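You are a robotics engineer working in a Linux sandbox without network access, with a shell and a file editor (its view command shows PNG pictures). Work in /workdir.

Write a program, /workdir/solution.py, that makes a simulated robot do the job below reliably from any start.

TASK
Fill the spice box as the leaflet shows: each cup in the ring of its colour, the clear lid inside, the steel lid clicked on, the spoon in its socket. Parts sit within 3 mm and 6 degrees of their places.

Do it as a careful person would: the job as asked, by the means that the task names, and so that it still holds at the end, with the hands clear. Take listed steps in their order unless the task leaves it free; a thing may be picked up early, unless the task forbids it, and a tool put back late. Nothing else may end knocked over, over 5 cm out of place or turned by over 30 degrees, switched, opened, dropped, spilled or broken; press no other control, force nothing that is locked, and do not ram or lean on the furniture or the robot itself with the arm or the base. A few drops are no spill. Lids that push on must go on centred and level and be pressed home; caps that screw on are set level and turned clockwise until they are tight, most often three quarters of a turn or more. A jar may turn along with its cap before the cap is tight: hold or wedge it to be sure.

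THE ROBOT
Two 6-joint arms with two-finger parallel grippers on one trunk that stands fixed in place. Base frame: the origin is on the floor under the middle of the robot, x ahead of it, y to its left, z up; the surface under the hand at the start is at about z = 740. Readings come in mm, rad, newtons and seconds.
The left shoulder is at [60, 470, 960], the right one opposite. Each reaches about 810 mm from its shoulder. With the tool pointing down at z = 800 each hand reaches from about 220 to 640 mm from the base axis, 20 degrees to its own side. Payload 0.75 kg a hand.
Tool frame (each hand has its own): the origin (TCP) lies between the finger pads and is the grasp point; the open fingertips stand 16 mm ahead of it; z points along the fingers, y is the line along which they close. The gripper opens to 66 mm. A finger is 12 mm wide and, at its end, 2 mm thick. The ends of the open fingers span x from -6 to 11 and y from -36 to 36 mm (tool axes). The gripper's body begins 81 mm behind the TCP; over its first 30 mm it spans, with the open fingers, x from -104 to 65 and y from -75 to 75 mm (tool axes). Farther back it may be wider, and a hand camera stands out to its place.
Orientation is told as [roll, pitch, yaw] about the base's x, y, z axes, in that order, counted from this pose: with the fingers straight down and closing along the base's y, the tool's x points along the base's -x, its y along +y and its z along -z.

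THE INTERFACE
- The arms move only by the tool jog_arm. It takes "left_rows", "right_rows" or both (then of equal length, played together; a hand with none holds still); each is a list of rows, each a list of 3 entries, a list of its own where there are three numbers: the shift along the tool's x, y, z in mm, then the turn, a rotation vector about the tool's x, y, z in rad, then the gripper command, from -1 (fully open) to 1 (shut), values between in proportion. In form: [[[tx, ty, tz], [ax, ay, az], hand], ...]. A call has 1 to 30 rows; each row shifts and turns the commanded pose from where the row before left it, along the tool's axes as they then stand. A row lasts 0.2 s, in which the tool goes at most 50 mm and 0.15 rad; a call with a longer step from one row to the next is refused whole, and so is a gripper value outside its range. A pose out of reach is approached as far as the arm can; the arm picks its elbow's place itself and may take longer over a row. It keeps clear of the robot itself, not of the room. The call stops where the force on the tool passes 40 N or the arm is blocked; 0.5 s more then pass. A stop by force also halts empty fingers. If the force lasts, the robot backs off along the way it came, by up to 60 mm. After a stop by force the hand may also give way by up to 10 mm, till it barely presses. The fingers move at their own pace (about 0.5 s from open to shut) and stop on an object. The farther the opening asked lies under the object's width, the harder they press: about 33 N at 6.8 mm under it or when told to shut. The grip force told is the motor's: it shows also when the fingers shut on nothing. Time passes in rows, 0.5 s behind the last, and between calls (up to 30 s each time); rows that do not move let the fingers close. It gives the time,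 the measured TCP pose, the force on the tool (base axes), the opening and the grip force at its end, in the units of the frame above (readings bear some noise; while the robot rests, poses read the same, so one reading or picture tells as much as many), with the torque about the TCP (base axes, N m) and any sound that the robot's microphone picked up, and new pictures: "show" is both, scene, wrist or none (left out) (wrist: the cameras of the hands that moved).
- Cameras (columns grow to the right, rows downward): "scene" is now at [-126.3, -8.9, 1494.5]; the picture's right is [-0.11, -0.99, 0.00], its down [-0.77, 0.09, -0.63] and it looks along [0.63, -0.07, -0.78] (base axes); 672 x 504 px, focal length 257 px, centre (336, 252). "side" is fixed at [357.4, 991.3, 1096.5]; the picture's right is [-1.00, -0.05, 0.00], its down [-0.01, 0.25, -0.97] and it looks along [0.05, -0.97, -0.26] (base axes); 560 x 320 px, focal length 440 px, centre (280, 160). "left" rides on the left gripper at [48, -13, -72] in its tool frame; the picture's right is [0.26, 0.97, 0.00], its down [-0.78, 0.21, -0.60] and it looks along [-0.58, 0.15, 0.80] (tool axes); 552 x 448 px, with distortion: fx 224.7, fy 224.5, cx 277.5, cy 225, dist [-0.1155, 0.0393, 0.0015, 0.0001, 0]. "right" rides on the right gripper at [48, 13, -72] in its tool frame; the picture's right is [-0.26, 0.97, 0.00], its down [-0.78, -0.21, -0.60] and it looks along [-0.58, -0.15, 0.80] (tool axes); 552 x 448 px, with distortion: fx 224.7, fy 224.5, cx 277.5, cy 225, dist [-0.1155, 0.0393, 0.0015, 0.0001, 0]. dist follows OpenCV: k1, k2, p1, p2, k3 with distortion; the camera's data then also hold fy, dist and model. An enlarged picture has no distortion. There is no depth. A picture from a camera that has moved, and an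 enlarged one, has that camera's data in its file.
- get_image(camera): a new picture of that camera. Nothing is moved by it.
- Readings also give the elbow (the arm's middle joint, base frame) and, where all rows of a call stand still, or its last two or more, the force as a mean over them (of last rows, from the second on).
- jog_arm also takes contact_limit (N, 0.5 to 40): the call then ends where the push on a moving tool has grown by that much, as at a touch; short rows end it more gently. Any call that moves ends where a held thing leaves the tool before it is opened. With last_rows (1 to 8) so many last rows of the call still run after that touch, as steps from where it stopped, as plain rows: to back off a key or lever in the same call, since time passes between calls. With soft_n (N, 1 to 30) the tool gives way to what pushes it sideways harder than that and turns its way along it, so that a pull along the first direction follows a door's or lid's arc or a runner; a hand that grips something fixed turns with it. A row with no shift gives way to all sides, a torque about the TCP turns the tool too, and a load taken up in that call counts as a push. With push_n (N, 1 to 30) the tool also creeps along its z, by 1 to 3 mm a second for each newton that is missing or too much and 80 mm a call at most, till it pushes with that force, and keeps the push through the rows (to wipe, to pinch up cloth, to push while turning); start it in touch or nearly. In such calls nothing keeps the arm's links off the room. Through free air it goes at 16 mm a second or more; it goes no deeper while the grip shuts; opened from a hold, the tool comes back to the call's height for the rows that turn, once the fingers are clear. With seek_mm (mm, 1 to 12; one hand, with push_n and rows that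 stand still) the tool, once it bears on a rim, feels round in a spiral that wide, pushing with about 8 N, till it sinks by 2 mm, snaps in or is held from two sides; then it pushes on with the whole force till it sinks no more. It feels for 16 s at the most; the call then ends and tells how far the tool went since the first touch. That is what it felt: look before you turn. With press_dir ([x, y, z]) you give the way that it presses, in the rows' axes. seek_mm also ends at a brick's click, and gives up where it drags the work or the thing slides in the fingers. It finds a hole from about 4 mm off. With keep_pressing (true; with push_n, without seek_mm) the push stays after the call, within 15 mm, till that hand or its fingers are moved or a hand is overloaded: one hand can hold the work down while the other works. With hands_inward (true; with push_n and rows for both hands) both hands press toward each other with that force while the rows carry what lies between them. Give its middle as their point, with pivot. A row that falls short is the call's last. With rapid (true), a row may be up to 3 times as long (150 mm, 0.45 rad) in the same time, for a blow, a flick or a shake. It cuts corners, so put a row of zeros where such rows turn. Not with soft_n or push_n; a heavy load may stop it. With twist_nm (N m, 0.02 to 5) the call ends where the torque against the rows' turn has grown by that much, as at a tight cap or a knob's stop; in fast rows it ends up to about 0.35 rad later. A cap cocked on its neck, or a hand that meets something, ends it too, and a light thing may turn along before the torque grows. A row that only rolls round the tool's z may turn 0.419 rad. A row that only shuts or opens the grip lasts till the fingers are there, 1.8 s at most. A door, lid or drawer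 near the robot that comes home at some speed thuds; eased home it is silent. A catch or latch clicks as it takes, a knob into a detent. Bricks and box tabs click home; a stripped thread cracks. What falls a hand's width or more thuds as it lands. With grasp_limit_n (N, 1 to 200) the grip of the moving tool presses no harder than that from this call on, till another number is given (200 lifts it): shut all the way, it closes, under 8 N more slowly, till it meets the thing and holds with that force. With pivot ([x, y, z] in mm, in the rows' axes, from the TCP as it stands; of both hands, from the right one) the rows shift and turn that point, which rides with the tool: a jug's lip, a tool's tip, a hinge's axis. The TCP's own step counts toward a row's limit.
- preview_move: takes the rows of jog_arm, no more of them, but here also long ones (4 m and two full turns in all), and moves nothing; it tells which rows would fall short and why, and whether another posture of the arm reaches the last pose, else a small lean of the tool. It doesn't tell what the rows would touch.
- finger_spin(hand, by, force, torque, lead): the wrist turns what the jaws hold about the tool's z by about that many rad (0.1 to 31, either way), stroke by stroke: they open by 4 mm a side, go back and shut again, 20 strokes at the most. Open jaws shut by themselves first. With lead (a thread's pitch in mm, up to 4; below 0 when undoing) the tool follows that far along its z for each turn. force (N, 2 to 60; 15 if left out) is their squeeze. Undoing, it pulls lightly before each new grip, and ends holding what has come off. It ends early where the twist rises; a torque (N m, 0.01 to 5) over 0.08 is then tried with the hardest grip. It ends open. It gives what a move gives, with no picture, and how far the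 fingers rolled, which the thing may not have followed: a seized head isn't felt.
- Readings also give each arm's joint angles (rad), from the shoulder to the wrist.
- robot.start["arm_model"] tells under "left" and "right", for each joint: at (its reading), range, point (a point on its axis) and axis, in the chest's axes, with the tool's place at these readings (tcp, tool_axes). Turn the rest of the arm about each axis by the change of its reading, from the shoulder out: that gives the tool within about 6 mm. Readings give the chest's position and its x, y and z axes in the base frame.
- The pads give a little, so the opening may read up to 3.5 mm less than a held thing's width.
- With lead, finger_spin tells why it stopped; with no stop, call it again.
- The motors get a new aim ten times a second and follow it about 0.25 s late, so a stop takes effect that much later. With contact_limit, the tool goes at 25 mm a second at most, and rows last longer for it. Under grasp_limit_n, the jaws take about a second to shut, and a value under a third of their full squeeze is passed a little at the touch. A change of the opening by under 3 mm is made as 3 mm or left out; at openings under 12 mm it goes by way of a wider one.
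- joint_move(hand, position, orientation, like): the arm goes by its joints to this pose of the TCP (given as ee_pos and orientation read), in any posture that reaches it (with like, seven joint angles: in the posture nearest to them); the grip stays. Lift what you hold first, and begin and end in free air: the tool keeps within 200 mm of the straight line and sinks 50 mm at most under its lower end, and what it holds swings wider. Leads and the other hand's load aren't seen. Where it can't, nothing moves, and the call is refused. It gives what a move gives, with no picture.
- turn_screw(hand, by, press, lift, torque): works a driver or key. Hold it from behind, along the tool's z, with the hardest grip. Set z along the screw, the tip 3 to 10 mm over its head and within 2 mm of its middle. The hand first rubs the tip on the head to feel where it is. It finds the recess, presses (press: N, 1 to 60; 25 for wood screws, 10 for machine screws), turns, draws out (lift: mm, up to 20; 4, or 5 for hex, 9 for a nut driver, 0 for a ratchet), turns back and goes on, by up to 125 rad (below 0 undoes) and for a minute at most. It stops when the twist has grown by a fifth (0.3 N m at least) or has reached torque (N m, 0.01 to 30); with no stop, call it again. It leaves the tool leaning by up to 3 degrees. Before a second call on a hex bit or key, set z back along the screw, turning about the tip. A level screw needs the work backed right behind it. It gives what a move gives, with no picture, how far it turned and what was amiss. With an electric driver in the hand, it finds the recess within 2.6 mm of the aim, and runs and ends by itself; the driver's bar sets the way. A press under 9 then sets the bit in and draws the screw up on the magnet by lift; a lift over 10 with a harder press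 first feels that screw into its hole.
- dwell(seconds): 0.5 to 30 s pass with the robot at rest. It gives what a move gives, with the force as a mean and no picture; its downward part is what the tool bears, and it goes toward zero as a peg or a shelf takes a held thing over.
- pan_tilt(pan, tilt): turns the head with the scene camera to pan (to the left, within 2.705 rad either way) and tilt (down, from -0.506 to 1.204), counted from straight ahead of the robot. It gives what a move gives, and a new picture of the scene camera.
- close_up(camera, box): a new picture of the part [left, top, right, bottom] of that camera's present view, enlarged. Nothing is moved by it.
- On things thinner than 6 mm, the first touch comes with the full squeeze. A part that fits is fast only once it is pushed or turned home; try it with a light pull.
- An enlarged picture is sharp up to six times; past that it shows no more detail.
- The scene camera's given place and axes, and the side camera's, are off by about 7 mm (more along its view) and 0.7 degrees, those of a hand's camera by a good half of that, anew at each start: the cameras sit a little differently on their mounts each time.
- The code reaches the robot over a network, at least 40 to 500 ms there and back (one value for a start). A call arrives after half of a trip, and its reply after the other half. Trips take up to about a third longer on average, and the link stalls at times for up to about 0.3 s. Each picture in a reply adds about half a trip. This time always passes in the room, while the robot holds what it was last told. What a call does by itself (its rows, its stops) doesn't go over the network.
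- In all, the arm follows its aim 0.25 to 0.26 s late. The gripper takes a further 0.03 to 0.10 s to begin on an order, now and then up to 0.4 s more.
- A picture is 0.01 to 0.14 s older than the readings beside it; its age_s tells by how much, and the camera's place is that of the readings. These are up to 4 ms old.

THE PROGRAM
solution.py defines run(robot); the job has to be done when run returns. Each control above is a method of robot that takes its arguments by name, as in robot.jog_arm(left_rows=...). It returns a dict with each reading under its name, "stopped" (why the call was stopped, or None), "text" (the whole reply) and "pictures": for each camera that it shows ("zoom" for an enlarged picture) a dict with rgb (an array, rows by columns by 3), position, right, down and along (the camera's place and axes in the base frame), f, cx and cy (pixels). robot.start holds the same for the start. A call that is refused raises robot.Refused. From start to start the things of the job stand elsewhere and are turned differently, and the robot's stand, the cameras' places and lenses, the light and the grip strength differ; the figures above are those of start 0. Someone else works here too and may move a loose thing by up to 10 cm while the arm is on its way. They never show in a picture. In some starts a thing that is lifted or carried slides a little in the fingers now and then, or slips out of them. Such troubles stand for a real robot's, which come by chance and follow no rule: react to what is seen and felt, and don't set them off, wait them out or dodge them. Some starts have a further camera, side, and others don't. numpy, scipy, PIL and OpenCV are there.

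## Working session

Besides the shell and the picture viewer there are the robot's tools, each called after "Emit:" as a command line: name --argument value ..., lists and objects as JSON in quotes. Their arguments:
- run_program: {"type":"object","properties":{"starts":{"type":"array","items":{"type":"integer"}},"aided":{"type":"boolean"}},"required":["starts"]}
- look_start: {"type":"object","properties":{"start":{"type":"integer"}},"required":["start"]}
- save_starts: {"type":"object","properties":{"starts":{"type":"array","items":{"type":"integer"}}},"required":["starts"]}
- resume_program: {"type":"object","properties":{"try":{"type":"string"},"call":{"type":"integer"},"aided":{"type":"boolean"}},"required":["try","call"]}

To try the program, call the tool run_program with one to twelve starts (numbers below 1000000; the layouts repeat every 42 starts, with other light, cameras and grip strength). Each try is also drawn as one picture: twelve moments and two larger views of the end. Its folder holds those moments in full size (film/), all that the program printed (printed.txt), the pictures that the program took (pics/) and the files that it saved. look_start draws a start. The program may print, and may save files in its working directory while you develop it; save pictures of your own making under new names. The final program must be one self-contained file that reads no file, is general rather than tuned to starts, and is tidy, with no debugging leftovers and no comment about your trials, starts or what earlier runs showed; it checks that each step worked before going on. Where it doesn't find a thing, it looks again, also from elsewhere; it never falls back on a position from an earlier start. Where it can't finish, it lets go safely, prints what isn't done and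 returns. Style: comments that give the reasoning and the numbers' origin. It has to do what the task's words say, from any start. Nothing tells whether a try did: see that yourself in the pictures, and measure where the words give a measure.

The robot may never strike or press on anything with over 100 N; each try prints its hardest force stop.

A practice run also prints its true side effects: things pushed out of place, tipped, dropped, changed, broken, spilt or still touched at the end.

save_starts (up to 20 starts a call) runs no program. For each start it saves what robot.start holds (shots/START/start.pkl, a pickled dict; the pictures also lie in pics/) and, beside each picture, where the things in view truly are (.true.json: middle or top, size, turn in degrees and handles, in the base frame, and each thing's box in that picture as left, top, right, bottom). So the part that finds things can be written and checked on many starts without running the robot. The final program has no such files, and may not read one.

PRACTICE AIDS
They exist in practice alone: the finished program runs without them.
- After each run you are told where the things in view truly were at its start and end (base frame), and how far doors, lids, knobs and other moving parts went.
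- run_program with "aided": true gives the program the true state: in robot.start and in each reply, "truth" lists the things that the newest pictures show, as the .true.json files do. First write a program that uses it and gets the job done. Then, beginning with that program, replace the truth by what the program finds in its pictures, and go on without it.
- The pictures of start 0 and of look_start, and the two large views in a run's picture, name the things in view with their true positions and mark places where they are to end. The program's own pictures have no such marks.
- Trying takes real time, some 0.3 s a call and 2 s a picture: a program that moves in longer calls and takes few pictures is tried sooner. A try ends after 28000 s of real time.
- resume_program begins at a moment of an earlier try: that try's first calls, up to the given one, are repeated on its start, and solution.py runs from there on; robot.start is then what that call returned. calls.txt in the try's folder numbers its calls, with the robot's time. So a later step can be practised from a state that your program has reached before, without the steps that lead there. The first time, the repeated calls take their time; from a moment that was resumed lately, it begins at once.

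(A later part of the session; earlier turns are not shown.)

```bash
cd /workdir/dev; cat src/50_survey.py src/60_arm.py
```

```text
# ------------------------------------------------------------------- looking over the table

Find = namedtuple("Find", "merit view seen place spread")


class Survey:
    """One camera's view of the table: known things are checked, missing ones searched for all over."""

    def __init__(self, world, wide):
        self.world, self.wide = world, wide
        # Enlarged three times, a picture from the head covers a whole board and a cup is 35 px wide.
        self.views = [wide] if wide.arm else [world.enlarged(wide, (450, y, TABLE + 20), 3) for y in (-308, 0, 308)]
        for view in self.views:
            bright = view.rgb.sum(2)
            table = np.median(view.rgb[bright > np.percentile(bright, 55)], 0)
            view.colour = np.log((cv2.GaussianBlur(view.rgb, (0, 0), 0.8) + 0.01) / table)

    def view_of(self, p):
        def off_centre(view):
            return abs(view.pixels(apply(inv(self.world.camera(view)), p))[0] - view.size[0] / 2)

        return min(self.views, key=off_centre)

    def confirm(self, thing):
        """Whether a thing is still about where it was; what is covered is taken to be."""
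        world, T = self.world, self.world.at(thing)
        view = self.view_of(T[:3, 3])
        if thing in world.cups and self.tint(view, thing, T) < 0.25:
            return False
        return world.observe(view, thing, thing.spread(4, 1, 0.01, 0.05, T), news_only=True) is not False

    def tint(self, view, thing, T, shifts=None):
        """How well the picture shows a thing's colours (0 to 1), at T or else at T plus each shift."""
        shape, camera = thing.shape, self.world.camera(view)
        shown = ~shape.hides(shape.spots, apply(inv(T), camera[:3, 3]))
        if shifts is None:
            shifts = np.zeros((1, 1, 3))
            shown &= self.world.in_sight(view, thing, T, shape.spots, camera[:3, 3])
        if shown.sum() < min(4, len(shown)):
            return np.full(len(shifts), 0.4)
        uv = view.pixels(apply(inv(camera), apply(T, shape.spots[shown]) + shifts))
        error = sample(view.colour, uv) - shape.colours[shown]
        # Shade changes the brightness by much more than the hue.
        shade = error.mean(2, keepdims=True)
        return np.exp(-0.5 * ((shade[..., 0] / 0.3) ** 2 + ((error - shade) ** 2).sum(2) / 0.13 ** 2)).mean(1)

    def metal(self, view, thing, T, shifts):
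        """How free of hue (0 to 1) the picture is on the side of a cup that faces the camera."""
        camera = self.world.camera(view)
        side = thing.middle + thing.radius * unit(apply(inv(T), camera[:3, 3]) * [1, 1, 0])
        colour = sample(view.colour, view.pixels(apply(inv(camera), apply(T, side) + shifts)))[:, 0]
        return np.exp(-0.5 * (colour.std(1) / 0.2) ** 2)

    def explain_away(self, view):
        """Blank the edges of the known things, so that they cannot pass for those of another."""
        world, camera, free = self.world, self.world.camera(view), np.ones(view.size[::-1], np.float32)
        for thing in world.others():
            C = inv(camera) @ world.at(thing)
            for u, v in view.pixels(apply(C, world.visible(view, thing, C, camera)[0])):
                cv2.circle(free, (round(u), round(v)), 3, 0, -1)
        view.unexplained = cv2.GaussianBlur(view.field * free[..., None], (0, 0), 1.3)

    def scan(self, thing, T, half=48, step=3, colours=None):
        """The best match of edges and colours within a square round T: its score and pose."""
        view = self.view_of(T[:3, 3])
        C = inv(self.world.camera(view)) @ T
        eye = inv(C)[:3, 3]
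        points, along = thing.shape.edges(eye, 4)
        keep = np.ones(len(points), bool)
        for shape, place in [(thing.shape, pose())] + self.world.riders(thing):
            keep &= ~shape.hides(apply(inv(place), points), apply(inv(place), eye))
        keep = np.flatnonzero(keep)[::1 + keep.sum() // 130]
        normal = view.linearised(C, points[keep], along[keep])[1]
        grid = np.arange(-half, half + 0.1, step)
        shifts = np.stack(np.meshgrid(grid, grid, [0]), -1).reshape(-1, 1, 3)
        uv = view.pixels(apply(C, points[keep]) + shifts @ T[:3, :3] @ C[:3, :3].T)
        match = (sample(view.unexplained, uv) * doubled(normal)).sum(2) * view.inside(uv)
        # Edges of each of three directions have to match, or a long straight edge would pass for much.
        group = (np.arctan2(normal[:, 0], normal[:, 1]) * 3 / np.pi).round() % 3
        means = [match[:, group == k].mean(1) for k in range(3) if (group == k).sum() > 4]
        score = np.sqrt(np.maximum(means, 0)).mean(0) ** 2
        if colours:
            score *= 0.15 + colours(view, thing, T, shifts)
        return score.max(), shifted(T, shifts[score.argmax(), 0])

    def sweep(self, thing, turns, z, ys=(-600, 601), count=3, **how):
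        """The best few matches over the table, for some orientations and a height of the thing's middle."""
        # The search ends at the leaflet, whose drawings would pass for the real parts.
        far = self.world.back_edge() + 65
        tiles = np.arange(far - 48, (self.world.table_edge or far - 480) - 40, -96)
        found = [self.scan(thing, pose((x, y, z) - R @ thing.middle, R), **how) for R in turns
                 for x in tiles for y in np.arange(*ys, 96)]
        best = []
        for _, T in sorted(found, key=lambda f: -f[0]):
            if len(best) < count and all(norm(apply(T - other, thing.middle)) > 25 for other in best):
                best.append(T)
        return best

    def standing(self, thing):
        """Likely poses of an upright thing. One that can be turned is placed first and turned second."""
        world, z = self.world, TABLE + 6 + thing.height / 2
        if thing in world.boards:
            ys = (-480, -100) if thing is world.boards[0] else (192, 500)
            return self.sweep(thing, [rot_z(a * DEG) for a in range(-15, 16, 3)], TABLE, ys, 1, step=4,
                              colours=self.tint)
        turns = [rot_z(a * DEG) for a in (range(0, 60, 15) if thing is world.holder else [0])]
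        rough = self.sweep(thing, turns, z, colours=None if thing in (world.box, world.holder) else self.tint)
        if not thing.turns:
            return rough
        yaws = np.arange(-42, 46, 6) if thing is world.block else np.arange(0, 360, 3)
        return [max((self.scan(thing, upright(T[:3, 3], a * DEG), 6, 2, self.tint) for a in yaws), key=lambda f: f[0])[1]
                for T in rough]

    def fallen(self, thing):
        """Likely poses of a thing that lies on its side or leans on something."""
        if thing not in self.world.cups:
            return []
        turns = [rot_z(a * DEG) @ rot_y(tilt * DEG) for tilt, step in ((30, 45), (60, 30), (90, 18))
                 for a in range(0, 360, step)]
        return self.sweep(thing, turns, TABLE + 27, count=5, colours=self.metal)

    def trial(self, thing, T, loose):
        """Fit a thing at about T, moved along the line of sight to where it would rest: a Find or None."""
        world, middle = self.world, apply(T, thing.middle)
        wide = self.view_of(middle)
        view = world.enlarged(self.wide, middle, 2 if self.wide.arm else 6) if loose and thing.radius < 30 else wide
        camera = world.camera(view)
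        z, doubt, tilt = world.rest(thing, middle)
        if loose:
            doubt, tilt = max(doubt, 4), 0.2
        z += abs(T[2, 2]) * thing.height / 2 + np.sin(tilt_of(T)) * thing.radius
        ray = middle - camera[:3, 3]
        T = shifted(T, ray * (z - middle[2]) / ray[2])
        # Until the head camera is calibrated, the table may seem some 10 mm too near or too far.
        error = np.sqrt(world.belief.cov.diagonal()[world.belief.rows["scene"]])
        along = np.r_[T[:3, :3].T @ ray / ray[2] * (doubt + error[2]), 0, 0, 0]
        prior = thing.spread(4, 0.5, tilt + error[3], 0.05, T) + np.outer(along, along)
        seen = world.match(view, thing, T, inv(camera) @ T, prior)
        if seen is None:
            return None
        # Real things have 0.3 to 0.7 of their edges to themselves, and a tint of 0.6 or more.
        own, tint = self.scan(thing, camera @ seen.pose, 0)[0], self.tint(wide, thing, camera @ seen.pose)[0]
        if seen.share < thing.sure + 0.1 or own < 0.18 or tint < 0.3:
            return None
        return Find(seen.share * own * (0.5 + tint), view, seen, T, thing.spread(30, doubt, tilt, 0.3, T))

    def hunt(self, things):
        """Search for missing things, first for all of them upright and then in other poses."""
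        world = self.world
        for loose, guesses in ((False, self.standing), (True, self.fallen)):
            for thing in [t for t in things if not t.known]:
                for view in self.views:
                    self.explain_away(view)
                finds = [find for find in (self.trial(thing, T, loose) for T in guesses(thing)) if find]
                if finds:
                    best = max(finds, key=lambda find: find.merit)
                    world.settle(thing, best.place, best.spread)
                    world.take_in(best.view, thing, best.seen)
                if thing is world.box and finds and world.table_edge is None:
                    world.table_edge = self.table_edge(world.at(thing)[1, 3])

    def table_edge(self, y):
        """The x of the table's front edge, where the bright top gives way to the dark below it."""
        view, xs = self.view_of((300, y, TABLE)), np.arange(130.0, 480)
        grid = np.stack(np.meshgrid(xs, y + np.arange(-100, 101, 10), [TABLE]), -1)[:, :, 0]
        uv = view.pixels(apply(inv(self.world.camera(view)), grid))
        lit = np.median(sample(view.colour, uv).mean(2) > -0.45, 0)
        return xs[np.argmax(np.convolve(lit, np.ones(15), "valid") == 15)]

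# -------------------------------------------------------------------------------------- arms

class Arm:
    """One arm, steered by where its hand truly is.

    A joint comes to rest off its command by its sag, plus or minus its friction according to the way
    it last moved. Both are added to the command beforehand, and learnt anew from each free move.
    """

    def __init__(self, world, side):
        self.world, self.robot, self.name, self.mount = world, world.robot, side, side + " camera"
        self.parent, self.known = None, True      # as for a Thing, since things ride on a hand
        self.held, self.grip = None, -1.0
        self.take(self.robot.start)
        self.aim = self.read
        self.told_mount = inv(self.read) @ View(self.robot.start["pictures"][side]).told
        world.belief.put(self.mount, self.told_mount, [3, 3, 4, 0.4 * DEG, 0.4 * DEG, 0.4 * DEG])
        self.forget_offsets()
        # Sag and friction a joint as measured with an empty hand, and how much they are to be trusted.
        self.lag = 1e-3 * np.array([[0, -18, -7, 0, -3, 0], [4.5, 13, 9, 2, 2, 6]]).T
        self.lag_cov = 1e-6 * np.array([np.diag([a * a, b * b])
                                        for a, b in zip((3, 10, 7, 3, 5, 3), (2, 4, 4, 2, 2, 3))])

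    def forget_offsets(self):
        self.world.belief.put(self.name, np.zeros(6), np.full(6, 1.6 * DEG))
        self.calibrated, self.misses = False, 0

    def take(self, reply):
        self.reply, self.read = reply, read_pose(reply, self.name)
        self.q, self.opening = joints(self.name, self.read), reply[self.name + "_width"]
        self.world.heard += "".join(line for line in reply["text"].splitlines() if line.startswith("heard"))

    @property
    def here(self):
        return self.world.at(self)

    def reading_for(self, T):
        """The joint readings at which the hand truly is at T."""
        return joints(self.name, T) - self.world.belief.value[self.name]

    def bearing(self, force, point):
        """How far past their place the joints have to be sent for a point on the hand to exert a force.

        A command that just lies deeper would also push sideways, the joints being unequally soft.
        """
        ends = [apply(forward(self.name, self.q + 1e-4 * d), point) for d in np.eye(6)]
        return (ends - apply(forward(self.name, self.q), point)) / 1e-4 @ force / 1000 / STIFFNESS

    def jump(self, T):
        """Go by the joints to a pose as it is read; for free air only."""
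        turned = Rotation.from_matrix(T[:3, :3] @ DOWN).as_euler("xyz")
        self.take(self.robot.joint_move(hand=self.name, position=T[:3, 3].tolist(), orientation=turned.tolist()))
        self.aim = T

    def send(self, poses):
        """Command a run of poses. Returns why the robot stopped on the way, or None."""
        rows = []
        for T in poses:
            d = between(self.aim, T)
            # A row may take 50 mm and 0.15 rad.
            n = int(max(norm(d[:3]) / 48, norm(d[3:]) / 0.145)) + 1
            for step in [nudged(self.aim, d * (k + 1) / n) for k in range(n)]:
                row, self.aim = between(self.aim, step), step
                rows.append([row[:3].tolist(), row[3:].tolist(), self.grip])
        for k in range(0, len(rows), 30):
            self.take(self.robot.jog_arm(**{self.name + "_rows": rows[k:k + 30]}))
            if self.reply["stopped"]:
                self.aim = self.read      # after a stop the robot goes on from where the hand is
                return self.reply["stopped"]
        return None

    def ask_opening(self, width):
        """The fingers go to this width along with the next move."""
        self.grip = float(np.clip(1 - width / 33, -1, 1))

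    def set_opening(self, width):
        self.ask_opening(width)
        self.send([self.aim])

    def path(self, start, goal, step):
        """Poses on the straight way. The hand turns about the vertical, so what it holds stays level."""
        D = goal[:3, :3] @ start[:3, :3].T
        q0, q1 = joints(self.name, start), joints(self.name, goal)
        # Of the two ways round, take the one on which the last joint does not run into its stop.
        twist = q1[0] - q0[0] - (q1[5] - q0[5])
        twist += wrap(yaw_of(D) - twist)
        rest = turn_of(start[:3, :3].T @ rot_z(-twist) @ goal[:3, :3])
        shift = goal[:3, 3] - start[:3, 3]
        n = int(max(norm(shift) / step, (abs(twist) + norm(rest)) / 0.11)) + 1
        poses = []
        for s in np.arange(1, n + 1) / n:
            T = pose(start[:3, 3] + s * shift, rot_z(s * twist) @ start[:3, :3] @ turn(s * rest))
            w = wrist_of(self.name, T)
            over = norm(w[:2]) - np.sqrt(max(STRETCH ** 2 - w[2] ** 2, 0))
            poses.append(shifted(T, -max(over, 0) * unit(w * [1, 1, 0])))
        return poses

    def go(self, *goals, step=28, extra=None):
        """Move through some poses, `step` a row. Returns why the robot stopped on the way, or None.

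        A move that ends in touch is given `extra`, joint angles to add for the force that it is to exert.
        """
        start = last = self.here
        poses, q, sense, travel = [], self.q, np.zeros(6), 0.0
        for goal in goals:
            for T in self.path(last, goal, step):
                change = self.reading_for(T) + (0 if extra is None else extra) - q
                q, travel = q + change, travel + norm(change)
                sense = np.clip(sense + change / 0.0006, -1, 1)
                poses.append(forward(self.name, q + self.lag[:, 0] + sense * self.lag[:, 1]))
            last = goal
        stopped = self.send(poses + poses[-1:])
        length = norm(between(start, last) / [300, 300, 300, 2, 2, 2])
        self.world.belief.loosen(self.name, np.full(6, DRIFT * np.sqrt(length)))
        if extra is None and not stopped:
            self.learn(joints(self.name, self.aim) - self.q, sense, travel)
        return stopped

    def learn(self, lag, sense, travel):
        for j, wander in enumerate((1, 4, 4, 1.5, 2, 1.5)):
            self.lag_cov[j] += np.diag([1, 0.3]) * (wander * 1e-3) ** 2 * (2 * travel + 0.02)
            if abs(sense[j]) > 0.99:      # a joint that stood still tells nothing
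                H = np.array([1, sense[j]])
                gain = self.lag_cov[j] @ H / (H @ self.lag_cov[j] @ H + 0.0008 ** 2)
                self.lag[j] += gain * (lag[j] - H @ self.lag[j])
                self.lag_cov[j] -= np.outer(gain, H @ self.lag_cov[j])

    def move(self, *goals, **how):
        """A move on which a stop means trouble."""
        stopped = self.go(*goals, **how)
        if stopped:
            raise Trouble(stopped.split(";")[0])

    def miss(self, goal, point=(0, 0, 0)):
        """How far a point that rides with the hand is from where it would be with the hand at `goal`."""
        return apply(self.here, point) - apply(goal, point)

    def arrive(self, goal, across=1.2, height=1.5, point=(0, 0, 0), tries=5, step=15):
        """Move, and correct until the point is within the tolerances; the joints stick and slip."""
        for _ in range(tries):
            miss = self.miss(goal, point)
            if norm(miss[:2]) < across and abs(miss[2]) < height and norm(between(self.here, goal)[3:]) < 0.025:
                break
            self.move(goal, step=step)
```

```bash
cd /workdir/dev; cat src/70_plan.py
```

```text
# ---------------------------------------------------------------------------------- planning

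# The fingers toe in, so they bear near their tips; this is the middle of that patch in the tool's axes.
PINCH = np.array([2.5, 0.0, 11.0])
YAWS = np.arange(0, 360, 15) * DEG
# Leaning the hand is what lets it reach past 590 mm; beyond some 45 degrees its body meets the table.
LEANS = np.array([0, 10, 18, 25, 31, 37, 44, -10, -20, -30, -37, -44]) * DEG


def pinching(point, yaw, lean, deeper=0.0):
    R = tool_axes(yaw, lean)
    return pose(point - R @ (PINCH - deeper * UP), R)


def above(T, height):
    """Back from a grasp: upward, but square to the line along which the fingers close."""
    return shifted(T, height * unit(UP - T[2, 1] * T[:3, 1]))


def hand_points(opening):
    """Points on the fingers, and on the rest of the hand: knuckles, rail, camera and bracket."""
    tips = [p for hand in (-1, 1) for z in (16, 10, 4, -4, -12, -22, -32) for p in finger_section(opening, z, hand)]
    out = opening / 2 + 28
    body = (brick((-25, 3, 31), (-out, -opening / 2, opening / 2, out), (-42,))
            + brick((-25, 0, 25), np.linspace(-75, 75, 9), (-81,))
            + brick((45, 62), np.linspace(-32, 32, 5), (-62,)) + brick((72,), np.linspace(-32, 32, 5), (-80,))
            + brick((-106, -80, -55), np.linspace(-30, 30, 4), (-98,)))
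    return np.array(tips), np.array(body)


# How a kind of thing is taken: poses of the hand in its axes, what the shut fingers read, how wide they
# open for it, how far above the grasp the hand has to be for the fingertips to clear it, and how much
# room it needs below it on the way in case it slides in the fingers.
Handling = namedtuple("Handling", "grasps width opening clear droop")
# Which hand takes a thing how, with the fingers how wide, and the poses at which it may leave it.
Plan = namedtuple("Plan", "price arm grasp opening goals")


def round_grasps(height):
    return [pinching(height * UP, yaw, lean) for yaw in YAWS for lean in LEANS]


# A cup is held 11 mm under its rim, so that the fingertips stay above the holder's plate. One that
# has fallen over has its -x side up, and can also be taken from there.
CUP_HOLD = Handling(round_grasps(32) + [pinching(26 * UP, flip, lean * DEG * np.cos(flip), 4)
                                        for flip in (0, np.pi) for lean in range(52, 125, 8)], 40.5, 56, 26, 14)
# The holder is held by the web between its middle ring and an outer one, the tips well under the plate.
# Being held off its middle, it can droop by 20 degrees, which is 38 mm at its far edge.
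HOLDER_HOLD = Handling([pinching(centre / 2 + 10.5 * UP, np.arctan2(centre[1], centre[0]) + flip, lean)
                        for centre in list(RINGS.values())[1:] for flip in (-np.pi / 2, np.pi / 2) for lean in LEANS],
                       12.6, 30, 22, 45)
CLEAR_LID_HOLD = Handling(round_grasps(12.5), 18.9, 40, 22, 24)
STEEL_LID_HOLD = Handling(round_grasps(41), 24.9, 46, 22, 24)
# The spoon is held across the faces of its bowl, which fixes the way that the bowl looks.
SPOON_HOLD = Handling([pinching(70 * UP, flip, lean) for flip in (-np.pi / 2, np.pi / 2) for lean in LEANS],
                      4.5, 26, 26, 14)
# Among the cups there is room for the fingers to open by 3.5 mm a side.
LOOSE = 7.0
SHOVE_OPENING = 50.0


class Planner:
    """Chooses hand, grasp and way by reach, joint limits and clearance."""

    def __init__(self, world):
        self.world = world
        self.hold = {cup: CUP_HOLD for cup in world.cups}
        self.hold.update({world.holder: HOLDER_HOLD, world.clear_lid: CLEAR_LID_HOLD,
                          world.steel_lid: STEEL_LID_HOLD, world.spoon: SPOON_HOLD})

    def solids(self, things, poses=None):
        """Upright tubes (x, y, radius, top, bore) that cover some things; only the box has a bore."""
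        rows = [np.zeros(5)]
        for thing, T in zip(things, poses or map(self.world.at, things)):
            lean = np.sin(tilt_of(T))
            for x, y, r, height in thing.solids:
                middle = apply(T, (x, y, height / 2))
                top = middle[2] + abs(T[2, 2]) * height / 2 + r * lean
                rows.append([middle[0], middle[1], r + lean * min(height / 2, 9), top, BOX_IN if r == BOX_OUT else -r])
        return np.array(rows)

    def clearance(self, points, solids):
        x, y, r, top, bore = solids.T
        away = np.hypot(points[:, :1] - x, points[:, 1:2] - y)
        beside, over = np.maximum(away - r, bore - away), points[:, 2:] - top
        return np.where((beside > 0) & (over > 0), np.hypot(beside, over), np.maximum(beside, over)).min()

    def reach_cost(self, arm, T):
        """The price of working at T and 45 mm above it; infinite if the arm cannot."""
        stretch = max(norm(wrist_of(arm.name, shifted(T, z * UP))) for z in (0, 45))
        if stretch > STRETCH - 2:
            return np.inf
        q = arm.reading_for(T)
        # Limits from the arm model, less a margin; the wrist must not be straight either.
        if q[1] > 1.18 or q[2] > 2.85 or abs(q[3]) > 1.4 or not 0.4 < q[4] < 2.1 or abs(q[5]) > 2.85:
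            return np.inf
        return (max(stretch - 520, 0) / 30) ** 2 + (q[5] / 2) ** 2 + (np.arccos(-T[2, 2]) / (18 * DEG)) ** 2

    def judge(self, arm, thing, opening, skip=()):
        """A function that prices the hand's pose T with the thing at a given place."""
        tips, body = hand_points(opening)
        solids, prices = self.solids(self.world.others(thing, *skip)), {}
        leaflet = self.world.back_edge() + 55

        def price(T, place):
            key = np.round(T * 20).astype(int).tobytes()
            if key not in prices:
                prices[key] = self.reach_cost(arm, T)
                if prices[key] < np.inf:
                    fine, coarse = apply(T, tips), apply(T, body)
                    own = self.solids([thing], [place])
                    room = min(self.clearance(fine, solids), self.clearance(coarse, np.r_[solids, own]) - 5,
                               coarse[:, 2].min() - TABLE - 18, fine[:, 2].min() - TABLE + 3,
                               leaflet - max(fine[:, 0].max(), coarse[:, 0].max()))
                    prices[key] += 25 / room if room > 1 else np.inf
            return prices[key]

        return price

    def placing(self, arm, thing, grasps, goals):
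        """For each grasp, the price and the pose of the goal that suits it best."""
        price = self.judge(arm, thing, self.hold[thing].width + LOOSE)
        # A cup that is let go on the edge of its foot has to rock upright by itself, which costs extra.
        extra = [4.0 * (0.2 < tilt_of(goal) < 1) for goal in goals]
        return [min(((price(goal @ G, goal) + more, goal) for goal, more in zip(goals, extra)), key=lambda o: o[0])
                for G in grasps]

    def carry(self, thing, start, goals, arm=None):
        """The best Plan for bringing a thing from `start` to one of the goals, or None.

        With an arm given, that hand is over the thing already and should not swing round for a small gain.
        """
        hold = self.hold[thing]
        for opening in (hold.opening, hold.width + LOOSE):
            plans = []
            for hand in [arm] if arm else self.world.arms.values():
                price = self.judge(hand, thing, opening)
                taking = [(cost, G) for G in hold.grasps if (cost := price(start @ G, start)) < np.inf]
                for (cost, G), (more, _) in zip(taking, self.placing(hand, thing, [G for _, G in taking], goals)):
                    swing = 1.5 * norm(between(hand.here, start @ G)[3:]) if arm else 0
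                    if more < np.inf:
                        plans.append(Plan(cost + more + swing, hand, G, opening, goals))
            if plans:
                return min(plans, key=lambda plan: plan.price)
        return None

    def free_spots(self, thing, keep_clear=()):
        """Level places for a thing, 40 mm apart; first those that have room round them and are near it."""
        world, r = self.world, thing.radius
        solids = self.solids(world.others(thing))
        solids[:, 3:] = [9999, -999]
        right, left = (world.at(board)[1, 3] for board in world.boards)
        spots = []
        for x in np.arange(world.table_edge + r + 30, world.back_edge() - r, 15):
            for y in np.arange(right - BOARD_HALF[1], left + BOARD_HALF[1], 15):
                p = np.array([x, y, TABLE])
                depth = world.inside_boards(p)
                room = min([self.clearance(p[None], solids)] + [norm(p[:2] - c[:2]) - far for c, far in keep_clear]) - r
                if room > 12 and (depth > max(thing.base, min(r, 40)) + 8 or depth < -r - 12):
                    p[2] += BOARD_TOP * (depth > 0)
                    spots.append((400 / min(room, 60) + norm(p - world.at(thing)[:3, 3]) / 60, p))
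        apart = []
        for _, p in sorted(spots, key=lambda spot: spot[0]):
            if all(norm(p - other) > 40 for other in apart):
                apart.append(p)
        return apart

    def standing(self, thing, p):
        """The poses in which a thing may be let go so as to stand at p, in groups that come to the same."""
        if thing.turns:
            return [[upright(p, yaw)] for yaw in YAWS[::2]]
        poses = [upright(p, yaw) for yaw in YAWS]
        if thing in self.world.cups and tilt_of(self.world.at(thing)) > 30 * DEG:
            # A cup tips over only past 40 degrees, so from 20 it rocks upright. That spares the hand some lean.
            edge = np.array([CUP_FOOT, 0, 0])
            poses += [T @ pose(edge, rot_y(20 * DEG)) @ pose(-edge) for T in poses]
        return [poses]

    def lying(self, thing, p):
        return [[pose(p + thing.radius * UP, rot_z(yaw) @ rot_y(np.pi / 2)) @ pose(-thing.middle)] for yaw in YAWS[::2]]

    def by_way_of(self, thing, goals, keep_clear=()):
        """A Plan to set a thing down at a free spot from which it can go on to its goals, or None.

        A fallen cup that cannot be stood up from where it is gets laid down in a better direction first.
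        """
        start, spots = self.world.at(thing), self.free_spots(thing, keep_clear)[:30]
        for ways in [self.standing] + [self.lying] * (thing in self.world.cups):
            best = None
            for rank, p in enumerate(spots):
                if best and rank > best.price / 3:
                    break
                for there in ways(thing, p):
                    first = self.carry(thing, start, there)
                    onward = goals if ways == self.standing else self.standing(thing, p)[0]
                    second = first and self.carry(thing, there[0], onward)
                    if second and (best is None or first.price + second.price + rank < best.price):
                        best = first._replace(price=first.price + second.price + rank)
            if best:
                return best
        return None

    def way(self, arm, goal):
        """Poses up, across and down to a goal, no higher than it takes to clear all that stands there."""
        start, points = arm.here, np.vstack(hand_points(arm.opening))
        if norm((goal - start)[:2, 3]) < 15 and norm(between(start, goal)[3:]) < 0.15:
            return [goal]
        if arm.held:
            outline = [around(z * UP, arm.held.radius, 16) for z in (0, arm.held.solids[0][3])]
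            points = np.vstack([points, apply(self.world.belief.value[arm.held.name], np.vstack(outline))])
        solids = self.solids(self.world.others(arm.held))
        room = self.hold[arm.held].droop if arm.held else 14
        for z in max(start[2, 3], goal[2, 3]) + np.arange(0, 200, 10):
            a, b = (shifted(T, (z - T[2, 3]) * UP) for T in (start, goal))
            swept = np.vstack([apply(T, points) for T in arm.path(a, b, 15)])
            # A cup or the box may have been moved into the way unseen, so stay above those everywhere.
            if swept[:, 2].min() > TABLE + BOX_TOP + room - 3 and self.clearance(swept, solids) > room - 3:
                break
        return [a, b, goal]

    # Sliding the box.

    def beyond_reach(self, p):
        """How much too far out a place is for the box.

        Within these distances of the shoulders a lean of 25 degrees takes the right hand to the farthest
        ring and the left hand to the middle.
        """
        return max(norm((p - SHOULDER["right"])[:2]) - 605, norm((p - SHOULDER["left"])[:2]) - 640, 0)

    def workplace(self):
        """The nearest place for the box that both arms reach, on the bare table between the boards."""
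        world, here = self.world, self.world.at(self.world.box)
        outline = np.r_[around((0, 0, 0), BOX_OUT + 8, 24), around(SOCKET_Y * here[:3, 1], 18, 8)]
        places = [np.array([x, y, TABLE]) for x in world.table_edge + BOX_OUT + np.arange(10, 250, 5)
                  for y in np.arange(-100, 150, 4)]
        places = [p for p in places if world.inside_boards(p + outline).max() < 0]
        return min(places, key=lambda p: 10 * self.beyond_reach(p) + norm(p - here[:3, 3]), default=here[:3, 3])

    def shove(self, target, only=None):
        """How to slide the box to a target: the arm, and the poses at which its fingers begin and end.

        Two open fingers side by side keep the round box between them. They draw it by the inside of its
        wall, as deep as what is in it allows, or push it by the outside.
        """
        world, box, here = self.world, self.world.box, self.world.at(self.world.box)
        shift = (target - here[:3, 3]) * [1, 1, 0]
        way, tips = unit(shift), hand_points(SHOVE_OPENING)[0]
        load = [thing for thing in world.others() if box in world.chain(thing)]
        solids, options = self.solids(load), []
        for arm in [only] if only else world.arms.values():
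            price = self.judge(arm, box, SHOVE_OPENING, skip=load)
            for back, depth in ((0, 30), (0, 20), (0, 12), (0, 3), (150, 25)):
                for flip in (0, np.pi):
                    for lean in LEANS:
                        T = pinching(here[:3, 3] - back * way + (BOX_TOP - depth) * UP,
                                     np.arctan2(way[1], way[0]) + flip, lean)
                        free = next(s for s in range(300) if self.clearance(apply(T, tips) + s * way, solids) < 0 or s > 250)
                        first, last = shifted(T, (free - 14) * way), shifted(T, free * way + shift)
                        if 20 < free < 150:
                            cost = price(first, here) + self.reach_cost(arm, last) + 60 / depth + 2 * (not arm.calibrated)
                            options.append((cost, arm, first, last))
        cost, *best = min(options, key=lambda o: o[0], default=[np.inf])
        if cost == np.inf:
            raise Trouble("no hand can get at the box to slide it")
        return best
```

```bash
cd /workdir/dev; cat src/80_job.py
```

```text
# ----------------------------------------------------------------------------------- the job

# A part's place: the thing that takes it and the pose there; the height above that at which the part
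# meets what guides it, and the one at which it is level with the highest thing round it.
Seat = namedtuple("Seat", "parent pose mouth rim")
# Where to try next if a part comes down on an edge. The parts have 0.6 to 1.9 mm of play all round.
HOPS = [np.zeros(3), *around((0, 0, 0), 1.8), *around((0, 0, 0), 3.4) @ rot_z(30 * DEG)]
# The middle half of a hand's picture, where the fingers and what they hold are.
CLOSE = (138, 70, 414, 294)
TOUCH = np.zeros(6)


class Job:
    def __init__(self, robot):
        self.robot = robot
        self.world = world = World(robot)
        world.arms = {side: Arm(world, side) for side in ("right", "left")}
        self.plan = Planner(world)
        # In the leaflet's order.
        self.seats = {world.holder: Seat(world.box, pose(BOX_FLOOR * UP), 44, 52)}
        self.seats.update((cup, Seat(world.holder, pose(RINGS[cup.name]), HOLDER_TOP, 52)) for cup in world.cups)
        self.seats[world.clear_lid] = Seat(world.box, pose((BOX_FLOOR + CUP_TOP) * UP), 9, 9)
        self.seats[world.steel_lid] = Seat(world.box, pose(48 * UP), 9, 9)
        self.seats[world.spoon] = Seat(world.box, pose((0, SOCKET_Y, 10)), 31, 50)
        self.head = self.box_home = self.just_seated = None
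        self.slides = 0

    # Looking.

    def park(self, arm):
        """Out to the side and up, where the hand hides nothing from the head."""
        out = 1 if arm.name == "left" else -1
        goal = pose((330, 520 * out, 980), tool_axes(0.2 * out))
        if self.head is None:
            arm.jump(goal)
        elif norm((arm.here - goal)[:3, 3]) > 60:
            arm.move(*self.plan.way(arm, goal), step=40)

    def overview(self):
        """Check with the head that the loose things are where they were, and search for the others."""
        world = self.world
        for arm in world.arms.values():
            self.park(arm)
        if self.head is None:
            self.head = View(self.robot.pan_tilt(pan=0.0, tilt=0.9)["pictures"]["scene"])
        survey = Survey(world, self.head)
        for thing in world.others():
            if thing.parent is None and not survey.confirm(thing):
                world.lose(thing)
        if self.just_seated:
            self.review(survey, self.just_seated)
        untouched = world.spoon.name not in world.belief.value
        survey.hunt([thing for thing in world.things if thing is not world.spoon])
        if untouched and world.block.known:
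            world.settle(world.spoon, pose(), world.spoon.spread(0.7, 0.5, 0.03, 0.1), world.block)
        if self.box_home is None and world.box.known:
            self.box_home = world.at(world.box)[:3, 3].copy()

    def review(self, survey, thing):
        """A part that was felt to go home counts as seated unless the head finds it somewhere else."""
        world, parent, self.just_seated = self.world, thing.parent, None
        there, place = world.belief.value[thing.name], world.at(thing)
        if parent.known and not (survey.confirm(thing) and norm((world.at(thing) - place)[:3, 3]) < 5):
            world.lose(thing)
            survey.hunt([thing])
            note("review", thing.name, thing.known, (world.at(thing) - place)[:3, 3])
            if not thing.known or norm((world.at(thing) - place)[:3, 3]) < 8:
                world.settle(thing, there, thing.spread(0.7, 0.5, 0.005, 0.02), parent)

    def look(self, arm, thing, slack, close=False):
        """Look at a thing with a hand's camera; Trouble if it is not about where it should be."""
        view = self.world.picture(arm, CLOSE if close else None)
        if not self.world.observe(view, thing, slack):
            arm.misses += 1
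            raise Trouble(f"the {arm.name} hand does not see the {thing.name} where it should be")
        return view

    def calibrate(self, arm):
        """Learn an arm's errors by looking at the large things on its side from three postures."""
        if arm.misses > 2:
            arm.forget_offsets()
        if arm.calibrated:
            return
        world, found = self.world, 0
        board, out = world.boards[arm.name == "left"], 1 if arm.name == "left" else -1
        if not board.known:
            raise Trouble(f"the {board.name} is nowhere to be seen")
        arm.set_opening(66)
        world.find_fingers(arm)
        marks = [t for t in world.others() if t in (world.steel_lid, world.box, world.holder, board, world.clear_lid)]
        for x, y, z, yaw, lean in ((-50, -30, 950, -0.3, 0), (0, -130, 930, -0.9, 0.35), (-40, 0, 910, 0.6, -0.2)):
            goal = pose(world.at(board)[:3, 3] * [1, 1, 0] + (x, out * y, z), tool_axes(out * yaw, lean))
            arm.move(*self.plan.way(arm, goal))
            view = world.picture(arm)
            # The nearest thing with clear edges comes first, while the errors are still large.
            marks.sort(key=lambda t: norm((world.at(t) - goal)[:2, 3]) + 200 * (t in (board, world.clear_lid)))
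            found += sum(bool(world.observe(view, thing)) for thing in marks)
        if found < 4:
            arm.forget_offsets()
            raise Trouble(f"the {arm.name} hand does not recognise the things under it")
        arm.calibrated = True

    # Taking and putting.

    def pick(self, thing, plan):
        """Take a thing, looking at it from two heights on the way down. Returns the arm that has it."""
        world, hold, arm = self.world, self.plan.hold[thing], plan.arm
        self.calibrate(arm)
        arm.ask_opening(hold.opening)
        arm.move(*self.plan.way(arm, above(world.at(thing) @ plan.grasp, hold.clear + 30)))
        if thing.parent:
            slack = thing.spread(1.5, 0.5, 0.02, 0.15)
            world.observe(world.picture(arm), thing.parent, thing.parent.spread(6, 0.5, 0.005, 0.08))
        else:
            _, doubt, tilt = world.rest(thing, world.at(thing)[:3, 3])
            slack = thing.spread(6, doubt, max(tilt, 0.005), 0.08, world.at(thing))
        self.look(arm, thing, slack)
        plan = self.plan.carry(thing, world.at(thing), plan.goals, arm)
        if plan is None:
            raise Trouble(f"seen from near by, the {thing.name} cannot be taken as planned")
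        arm.move(*self.plan.way(arm, above(world.at(thing) @ plan.grasp, hold.clear)))
        self.look(arm, thing, slack, close=thing.radius < 30)
        goal = world.at(thing) @ plan.grasp
        arm.ask_opening(plan.opening)
        arm.arrive(above(goal, hold.clear), 2, 6)
        arm.arrive(goal, 1.5, 2)
        if norm(arm.miss(goal)) > 5:
            raise Trouble(f"the fingers do not get down to the {thing.name}")
        # 6.8 mm under a thing's width gives the full squeeze.
        arm.set_opening(hold.width - 9)
        if abs(arm.opening - hold.width) > 3:
            raise Trouble(f"the fingers shut to {arm.opening:.0f} mm on the {thing.name}")
        grip = inv(arm.here) @ world.at(thing)
        grip[1, 3] = inv(plan.grasp)[1, 3]      # shutting centres the thing between the fingers
        world.settle(thing, grip, thing.spread(1.5, 1.5, 0.03, 0.04), arm)
        arm.held = thing
        arm.move(shifted(arm.here, 30 * UP), step=12)
        self.check_grip(arm)
        arm.misses = 0
        return arm

    def holds(self, arm):
        return arm.held is not None and arm.opening > self.plan.hold[arm.held].width - 3.5

    def check_grip(self, arm):
        """See how the thing sits in the fingers now, for it may have slid."""
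        thing = arm.held
        if not self.holds(arm):
            raise Trouble(f"the {thing.name} has slipped out of the fingers")
        self.world.belief.loosen(thing.name, thing.spread(0.3, 0.3, 0.004, 0.004))
        self.look(arm, thing, thing.spread(3, 4, 0.1, 0.05), close=thing.radius < 30)

    def grip_of(self, arm):
        return self.world.belief.value[arm.held.name]

    def best_goal(self, arm, goals):
        price, place = self.plan.placing(arm, arm.held, [inv(self.grip_of(arm))], goals)[0]
        if price == np.inf:
            raise Trouble(f"as the {arm.held.name} sits in the fingers, it cannot be put down there")
        return place

    def release(self, arm, place, spread, parent=None):
        """Open a little, so as to touch nothing near by, and go straight up."""
        thing, hold = arm.held, self.plan.hold[arm.held]
        arm.set_opening(hold.width + LOOSE)
        arm.held = None
        self.world.settle(thing, place, spread, parent)
        arm.move(shifted(arm.here, (hold.clear + 20) * UP), step=12)

    def set_down(self, arm, goals):
        """Leave what the hand holds at a free spot."""
        thing, place = arm.held, self.best_goal(arm, goals)
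        arm.move(*self.plan.way(arm, shifted(place @ inv(self.grip_of(arm)), 25 * UP)))
        with contextlib.suppress(Trouble):      # it has to be put down even if it cannot be made out
            self.check_grip(arm)
        if not self.holds(arm):
            raise Trouble(f"the {thing.name} has slipped out of the fingers")
        hand = place @ inv(self.grip_of(arm))
        arm.arrive(shifted(hand, 6 * UP), 3, 3)
        arm.move(shifted(hand, -2 * UP), step=4, extra=TOUCH)
        self.release(arm, goals[0] if tilt_of(place) < 1 and not thing.turns else place, thing.spread(3, 0.5, 0.002, 0.05))

    def goals(self, thing):
        """The poses at which a part counts as in its place; a round one may be turned any way."""
        seat = self.seats[thing]
        base = self.world.at(seat.parent) if self.world.box in self.world.chain(seat.parent) else self.goals(seat.parent)[0]
        return [base @ seat.pose @ upright((0, 0, 0), yaw) for yaw in ([0] if thing.turns else YAWS)]

    def check_seat(self, arm, parent):
        """Look at what is to take the held part; where the part hides it from the hand, the head looks."""
        world, slack = self.world, parent.spread(4, 0.3, 0.003, 0.04)
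        seen = world.observe(world.picture(arm), parent, slack)
        if not seen:
            seen = world.observe(world.enlarged(self.head, world.at(parent)[:3, 3], 5), world.box, slack, True)
        if seen is False:
            raise Trouble(f"the {parent.name} is not where it was")

    def insert(self, arm):
        """Bring the held part into its place, steering by pictures of both."""
        world, thing = self.world, arm.held
        seat = self.seats[thing]
        over = seat.rim + self.plan.hold[thing].droop
        there = inv(world.at(seat.parent)) @ self.best_goal(arm, self.goals(thing))

        def hand(height, aside=0):
            return shifted(world.at(seat.parent) @ there @ inv(self.grip_of(arm)), height * UP + aside)

        for hops in (HOPS[:1], HOPS[:7], HOPS):
            arm.move(*self.plan.way(arm, hand(over)))
            self.check_grip(arm)
            self.check_seat(arm, seat.parent)
            foot = self.grip_of(arm)[:3, 3]
            arm.arrive(hand(over - 5), 2, 4, foot)
            for aside in hops:
                world.heard = ""
                arm.arrive(hand(seat.mouth + 4, aside), 0.8, 2.5, foot)
                note("mouth", aside, arm.miss(hand(seat.mouth, aside), foot))
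                # Aiming 3 mm too low makes sure of the touch; the soft joints then press with some 3 N.
                arm.move(hand(-3, aside), step=5, extra=TOUCH)
                note("down", arm.miss(hand(0), foot), arm.reply[arm.name + "_ft_force"])
                if self.press(arm, foot) if thing is world.steel_lid else arm.miss(hand(0), foot)[2] < 2.5:
                    self.release(arm, there, thing.spread(0.7, 0.5, 0.005, 0.02), seat.parent)
                    return self.check_seated(arm, thing)
        raise Trouble(f"the {thing.name} does not go down into its place")

    def press(self, arm, foot):
        """Press the steel lid straight down, harder and harder, and tell whether it was heard to snap on."""
        home = shifted(arm.here, -2 * UP)
        for newtons in range(8, 51, 6):      # the robot itself stops at 40 N
            if "snap" in self.world.heard or arm.go(home, extra=arm.bearing(-newtons * UP, foot)):
                break
            note("press", newtons, arm.miss(home, foot), arm.reply[arm.name + "_ft_force"])
        arm.go(arm.here, extra=TOUCH)
        return "snap" in self.world.heard

    def check_seated(self, arm, thing):
        """Look at a part that has been let go; if it is seen to sit wrong, it counts as loose again."""
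        world, seat = self.world, self.seats[thing]
        if thing is world.steel_lid:      # it has snapped on, and must not be pulled at any more
            return
        self.just_seated = thing
        # Straight from above, the rim of a cup cannot be told from its spice; that is left to the head.
        if thing not in world.cups and world.observe(world.picture(arm), thing, thing.spread(3, 4, 0.05, 0.1)):
            there = world.belief.value[thing.name]
            off = between(seat.pose @ upright((0, 0, 0), 0 if thing.turns else yaw_of(there)), there)
            note("seated", thing.name, off[:3], off[3:] / DEG)
            if norm(off[:3]) > 3 or norm(off[3:]) > 5 * DEG:
                world.settle(thing, world.at(thing), thing.spread(1, 1, 0.01, 0.02))
                self.just_seated = None
                raise Trouble(f"the {thing.name} does not sit in its place")

    # Moving the box.

    def slide_box(self, target):
        world, box = self.world, self.world.box
        self.slides += 1
        arm, first, _ = self.plan.shove(target)
        self.calibrate(arm)
        arm.ask_opening(SHOVE_OPENING)
        arm.move(*self.plan.way(arm, shifted(first, 70 * UP)))
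        self.look(arm, box, box.spread(6, 0.5, 0.003, 0.05))
        _, first, last = self.plan.shove(target, arm)
        arm.move(*self.plan.way(arm, shifted(first, 45 * UP)))
        arm.arrive(shifted(first, 40 * UP), 3, 6)
        arm.arrive(first, 3, 2)
        if norm(arm.miss(first)) > 7:
            raise Trouble("the fingers do not get down beside the wall of the box")
        # The waist gives 8 mm to a newton, so what the hand falls short by is added as it goes.
        shift, extra = (last - first)[:3, 3], np.zeros(6)
        for s in [*np.linspace(0, 1, int(norm(shift) / 30) + 2)[1:], 1]:
            goal = shifted(first, s * shift)
            stopped = arm.go(goal, step=8, extra=extra)
            note("slid", arm.miss(goal), arm.reply[arm.name + "_ft_force"], extra * STIFFNESS)
            extra += 0.8 * (arm.reading_for(goal) - arm.q)
            if stopped or norm(arm.reply[arm.name + "_ft_force"]) > 25:
                break
        moved = unit(shift) * max(unit(shift) @ (arm.here - first)[:3, 3] - 14, 0)
        world.settle(box, shifted(world.at(box), moved), box.spread(6, 0.5, 0.002, 0.12))
        back = shifted(arm.here, -12 * unit(shift))
        arm.move(back, shifted(back, 70 * UP), step=12)
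        self.look(arm, box, box.spread(15, 0.5, 0.002, 0.2))

    def draw_box_near(self, target):
        """Slide the box to where both arms reach into it, after moving aside what stands in its way."""
        world, here = self.world, self.world.at(self.world.box)
        shift = target - here[:3, 3]
        lane = [(apply(here, (x, y, 0)) + s * shift, r + 5) for s in np.linspace(0, 1, 12) for x, y, r, _ in world.box.solids]
        for thing in self.seats:
            if thing.known and thing.parent is None:
                if min(norm(world.at(thing)[:2, 3] - p[:2]) - r for p, r in lane) < thing.radius:
                    goals = [shifted(goal, shift) for goal in self.goals(thing)]
                    return self.move_aside(thing, goals, [(p, r + 25) for p, r in lane])
        self.slide_box(target)

    # The steps.

    def move_aside(self, thing, goals, keep_clear=()):
        plan = self.plan.by_way_of(thing, goals, keep_clear)
        if plan is None:
            raise Trouble(f"no hand can bring the {thing.name} nearer to its place")
        self.set_down(self.pick(thing, plan), plan.goals)

    def advance(self, thing):
        """One action toward seating a part."""
        world = self.world
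        for needed in (world.box, thing):
            if not needed.known:
                raise Trouble(f"the {needed.name} is nowhere to be seen")
        if isinstance(thing.parent, Arm):
            return self.insert(thing.parent)
        too_far, target = self.plan.beyond_reach(world.at(world.box)[:3, 3]), self.plan.workplace()
        if too_far > self.plan.beyond_reach(target) + 15 and thing is not world.spoon and self.slides < 5:
            return self.draw_box_near(target)
        plan = self.plan.carry(thing, world.at(thing), self.goals(thing))
        if plan is None:
            return self.move_aside(thing, self.goals(thing))
        note("plan", thing.name, plan.price, plan.arm.name, np.arccos(-plan.grasp[2, 2]) / DEG)
        if thing.radius > 80:
            # A wide part hides the box, so the hand looks at that first, from where it is going to be.
            arm = plan.arm
            self.calibrate(arm)
            place = self.plan.placing(arm, thing, [plan.grasp], plan.goals)[0][1]
            arm.ask_opening(66)
            arm.move(*self.plan.way(arm, shifted(place @ plan.grasp, 75 * UP)))
            self.look(arm, world.box, world.box.spread(4, 0.3, 0.003, 0.05))
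            plan = plan._replace(goals=self.goals(thing))
        self.insert(self.pick(thing, plan))

    def recover(self):
        """After trouble: lift the hands clear, and put down what they still hold so as to take it afresh."""
        world = self.world
        for arm in world.arms.values():
            if arm.held and not self.holds(arm):
                world.lose(arm.held)
                arm.held = None
            if arm.held is None and arm.reply[arm.name + "_gripper_force"] > 5:
                arm.set_opening(arm.opening + LOOSE)
            if arm.here[2, 3] < TABLE + 120:
                arm.go(shifted(arm.here, (TABLE + 130 - arm.here[2, 3]) * UP), step=12)
            if arm.held and arm.held is not world.spoon:
                for p in self.plan.free_spots(arm.held):
                    goals = sum(self.plan.standing(arm.held, p), [])
                    if self.plan.placing(arm, arm.held, [inv(self.grip_of(arm))], goals)[0][0] < np.inf:
                        self.set_down(arm, goals)
                        break

    def unseated(self):
        return [thing for thing, seat in self.seats.items() if thing.parent is not seat.parent]

    def do(self):
        world, troubles = self.world, 0
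        for _ in range(60):
            try:
                self.overview()
                todo = self.unseated()
                if todo:
                    self.advance(todo[0])
                elif norm(world.at(world.box)[:3, 3] - self.box_home) > 35 and self.slides < 8:
                    self.slide_box(self.box_home + 15 * unit(world.at(world.box)[:3, 3] - self.box_home))
                else:
                    return
            except (Trouble, self.robot.Refused) as why:
                print(f"Trouble: {why}.")
                troubles += 1
                with contextlib.suppress(Trouble, self.robot.Refused):
                    self.recover()
                if troubles > 5:
                    break


def run(robot):
    Job(robot).do()
```

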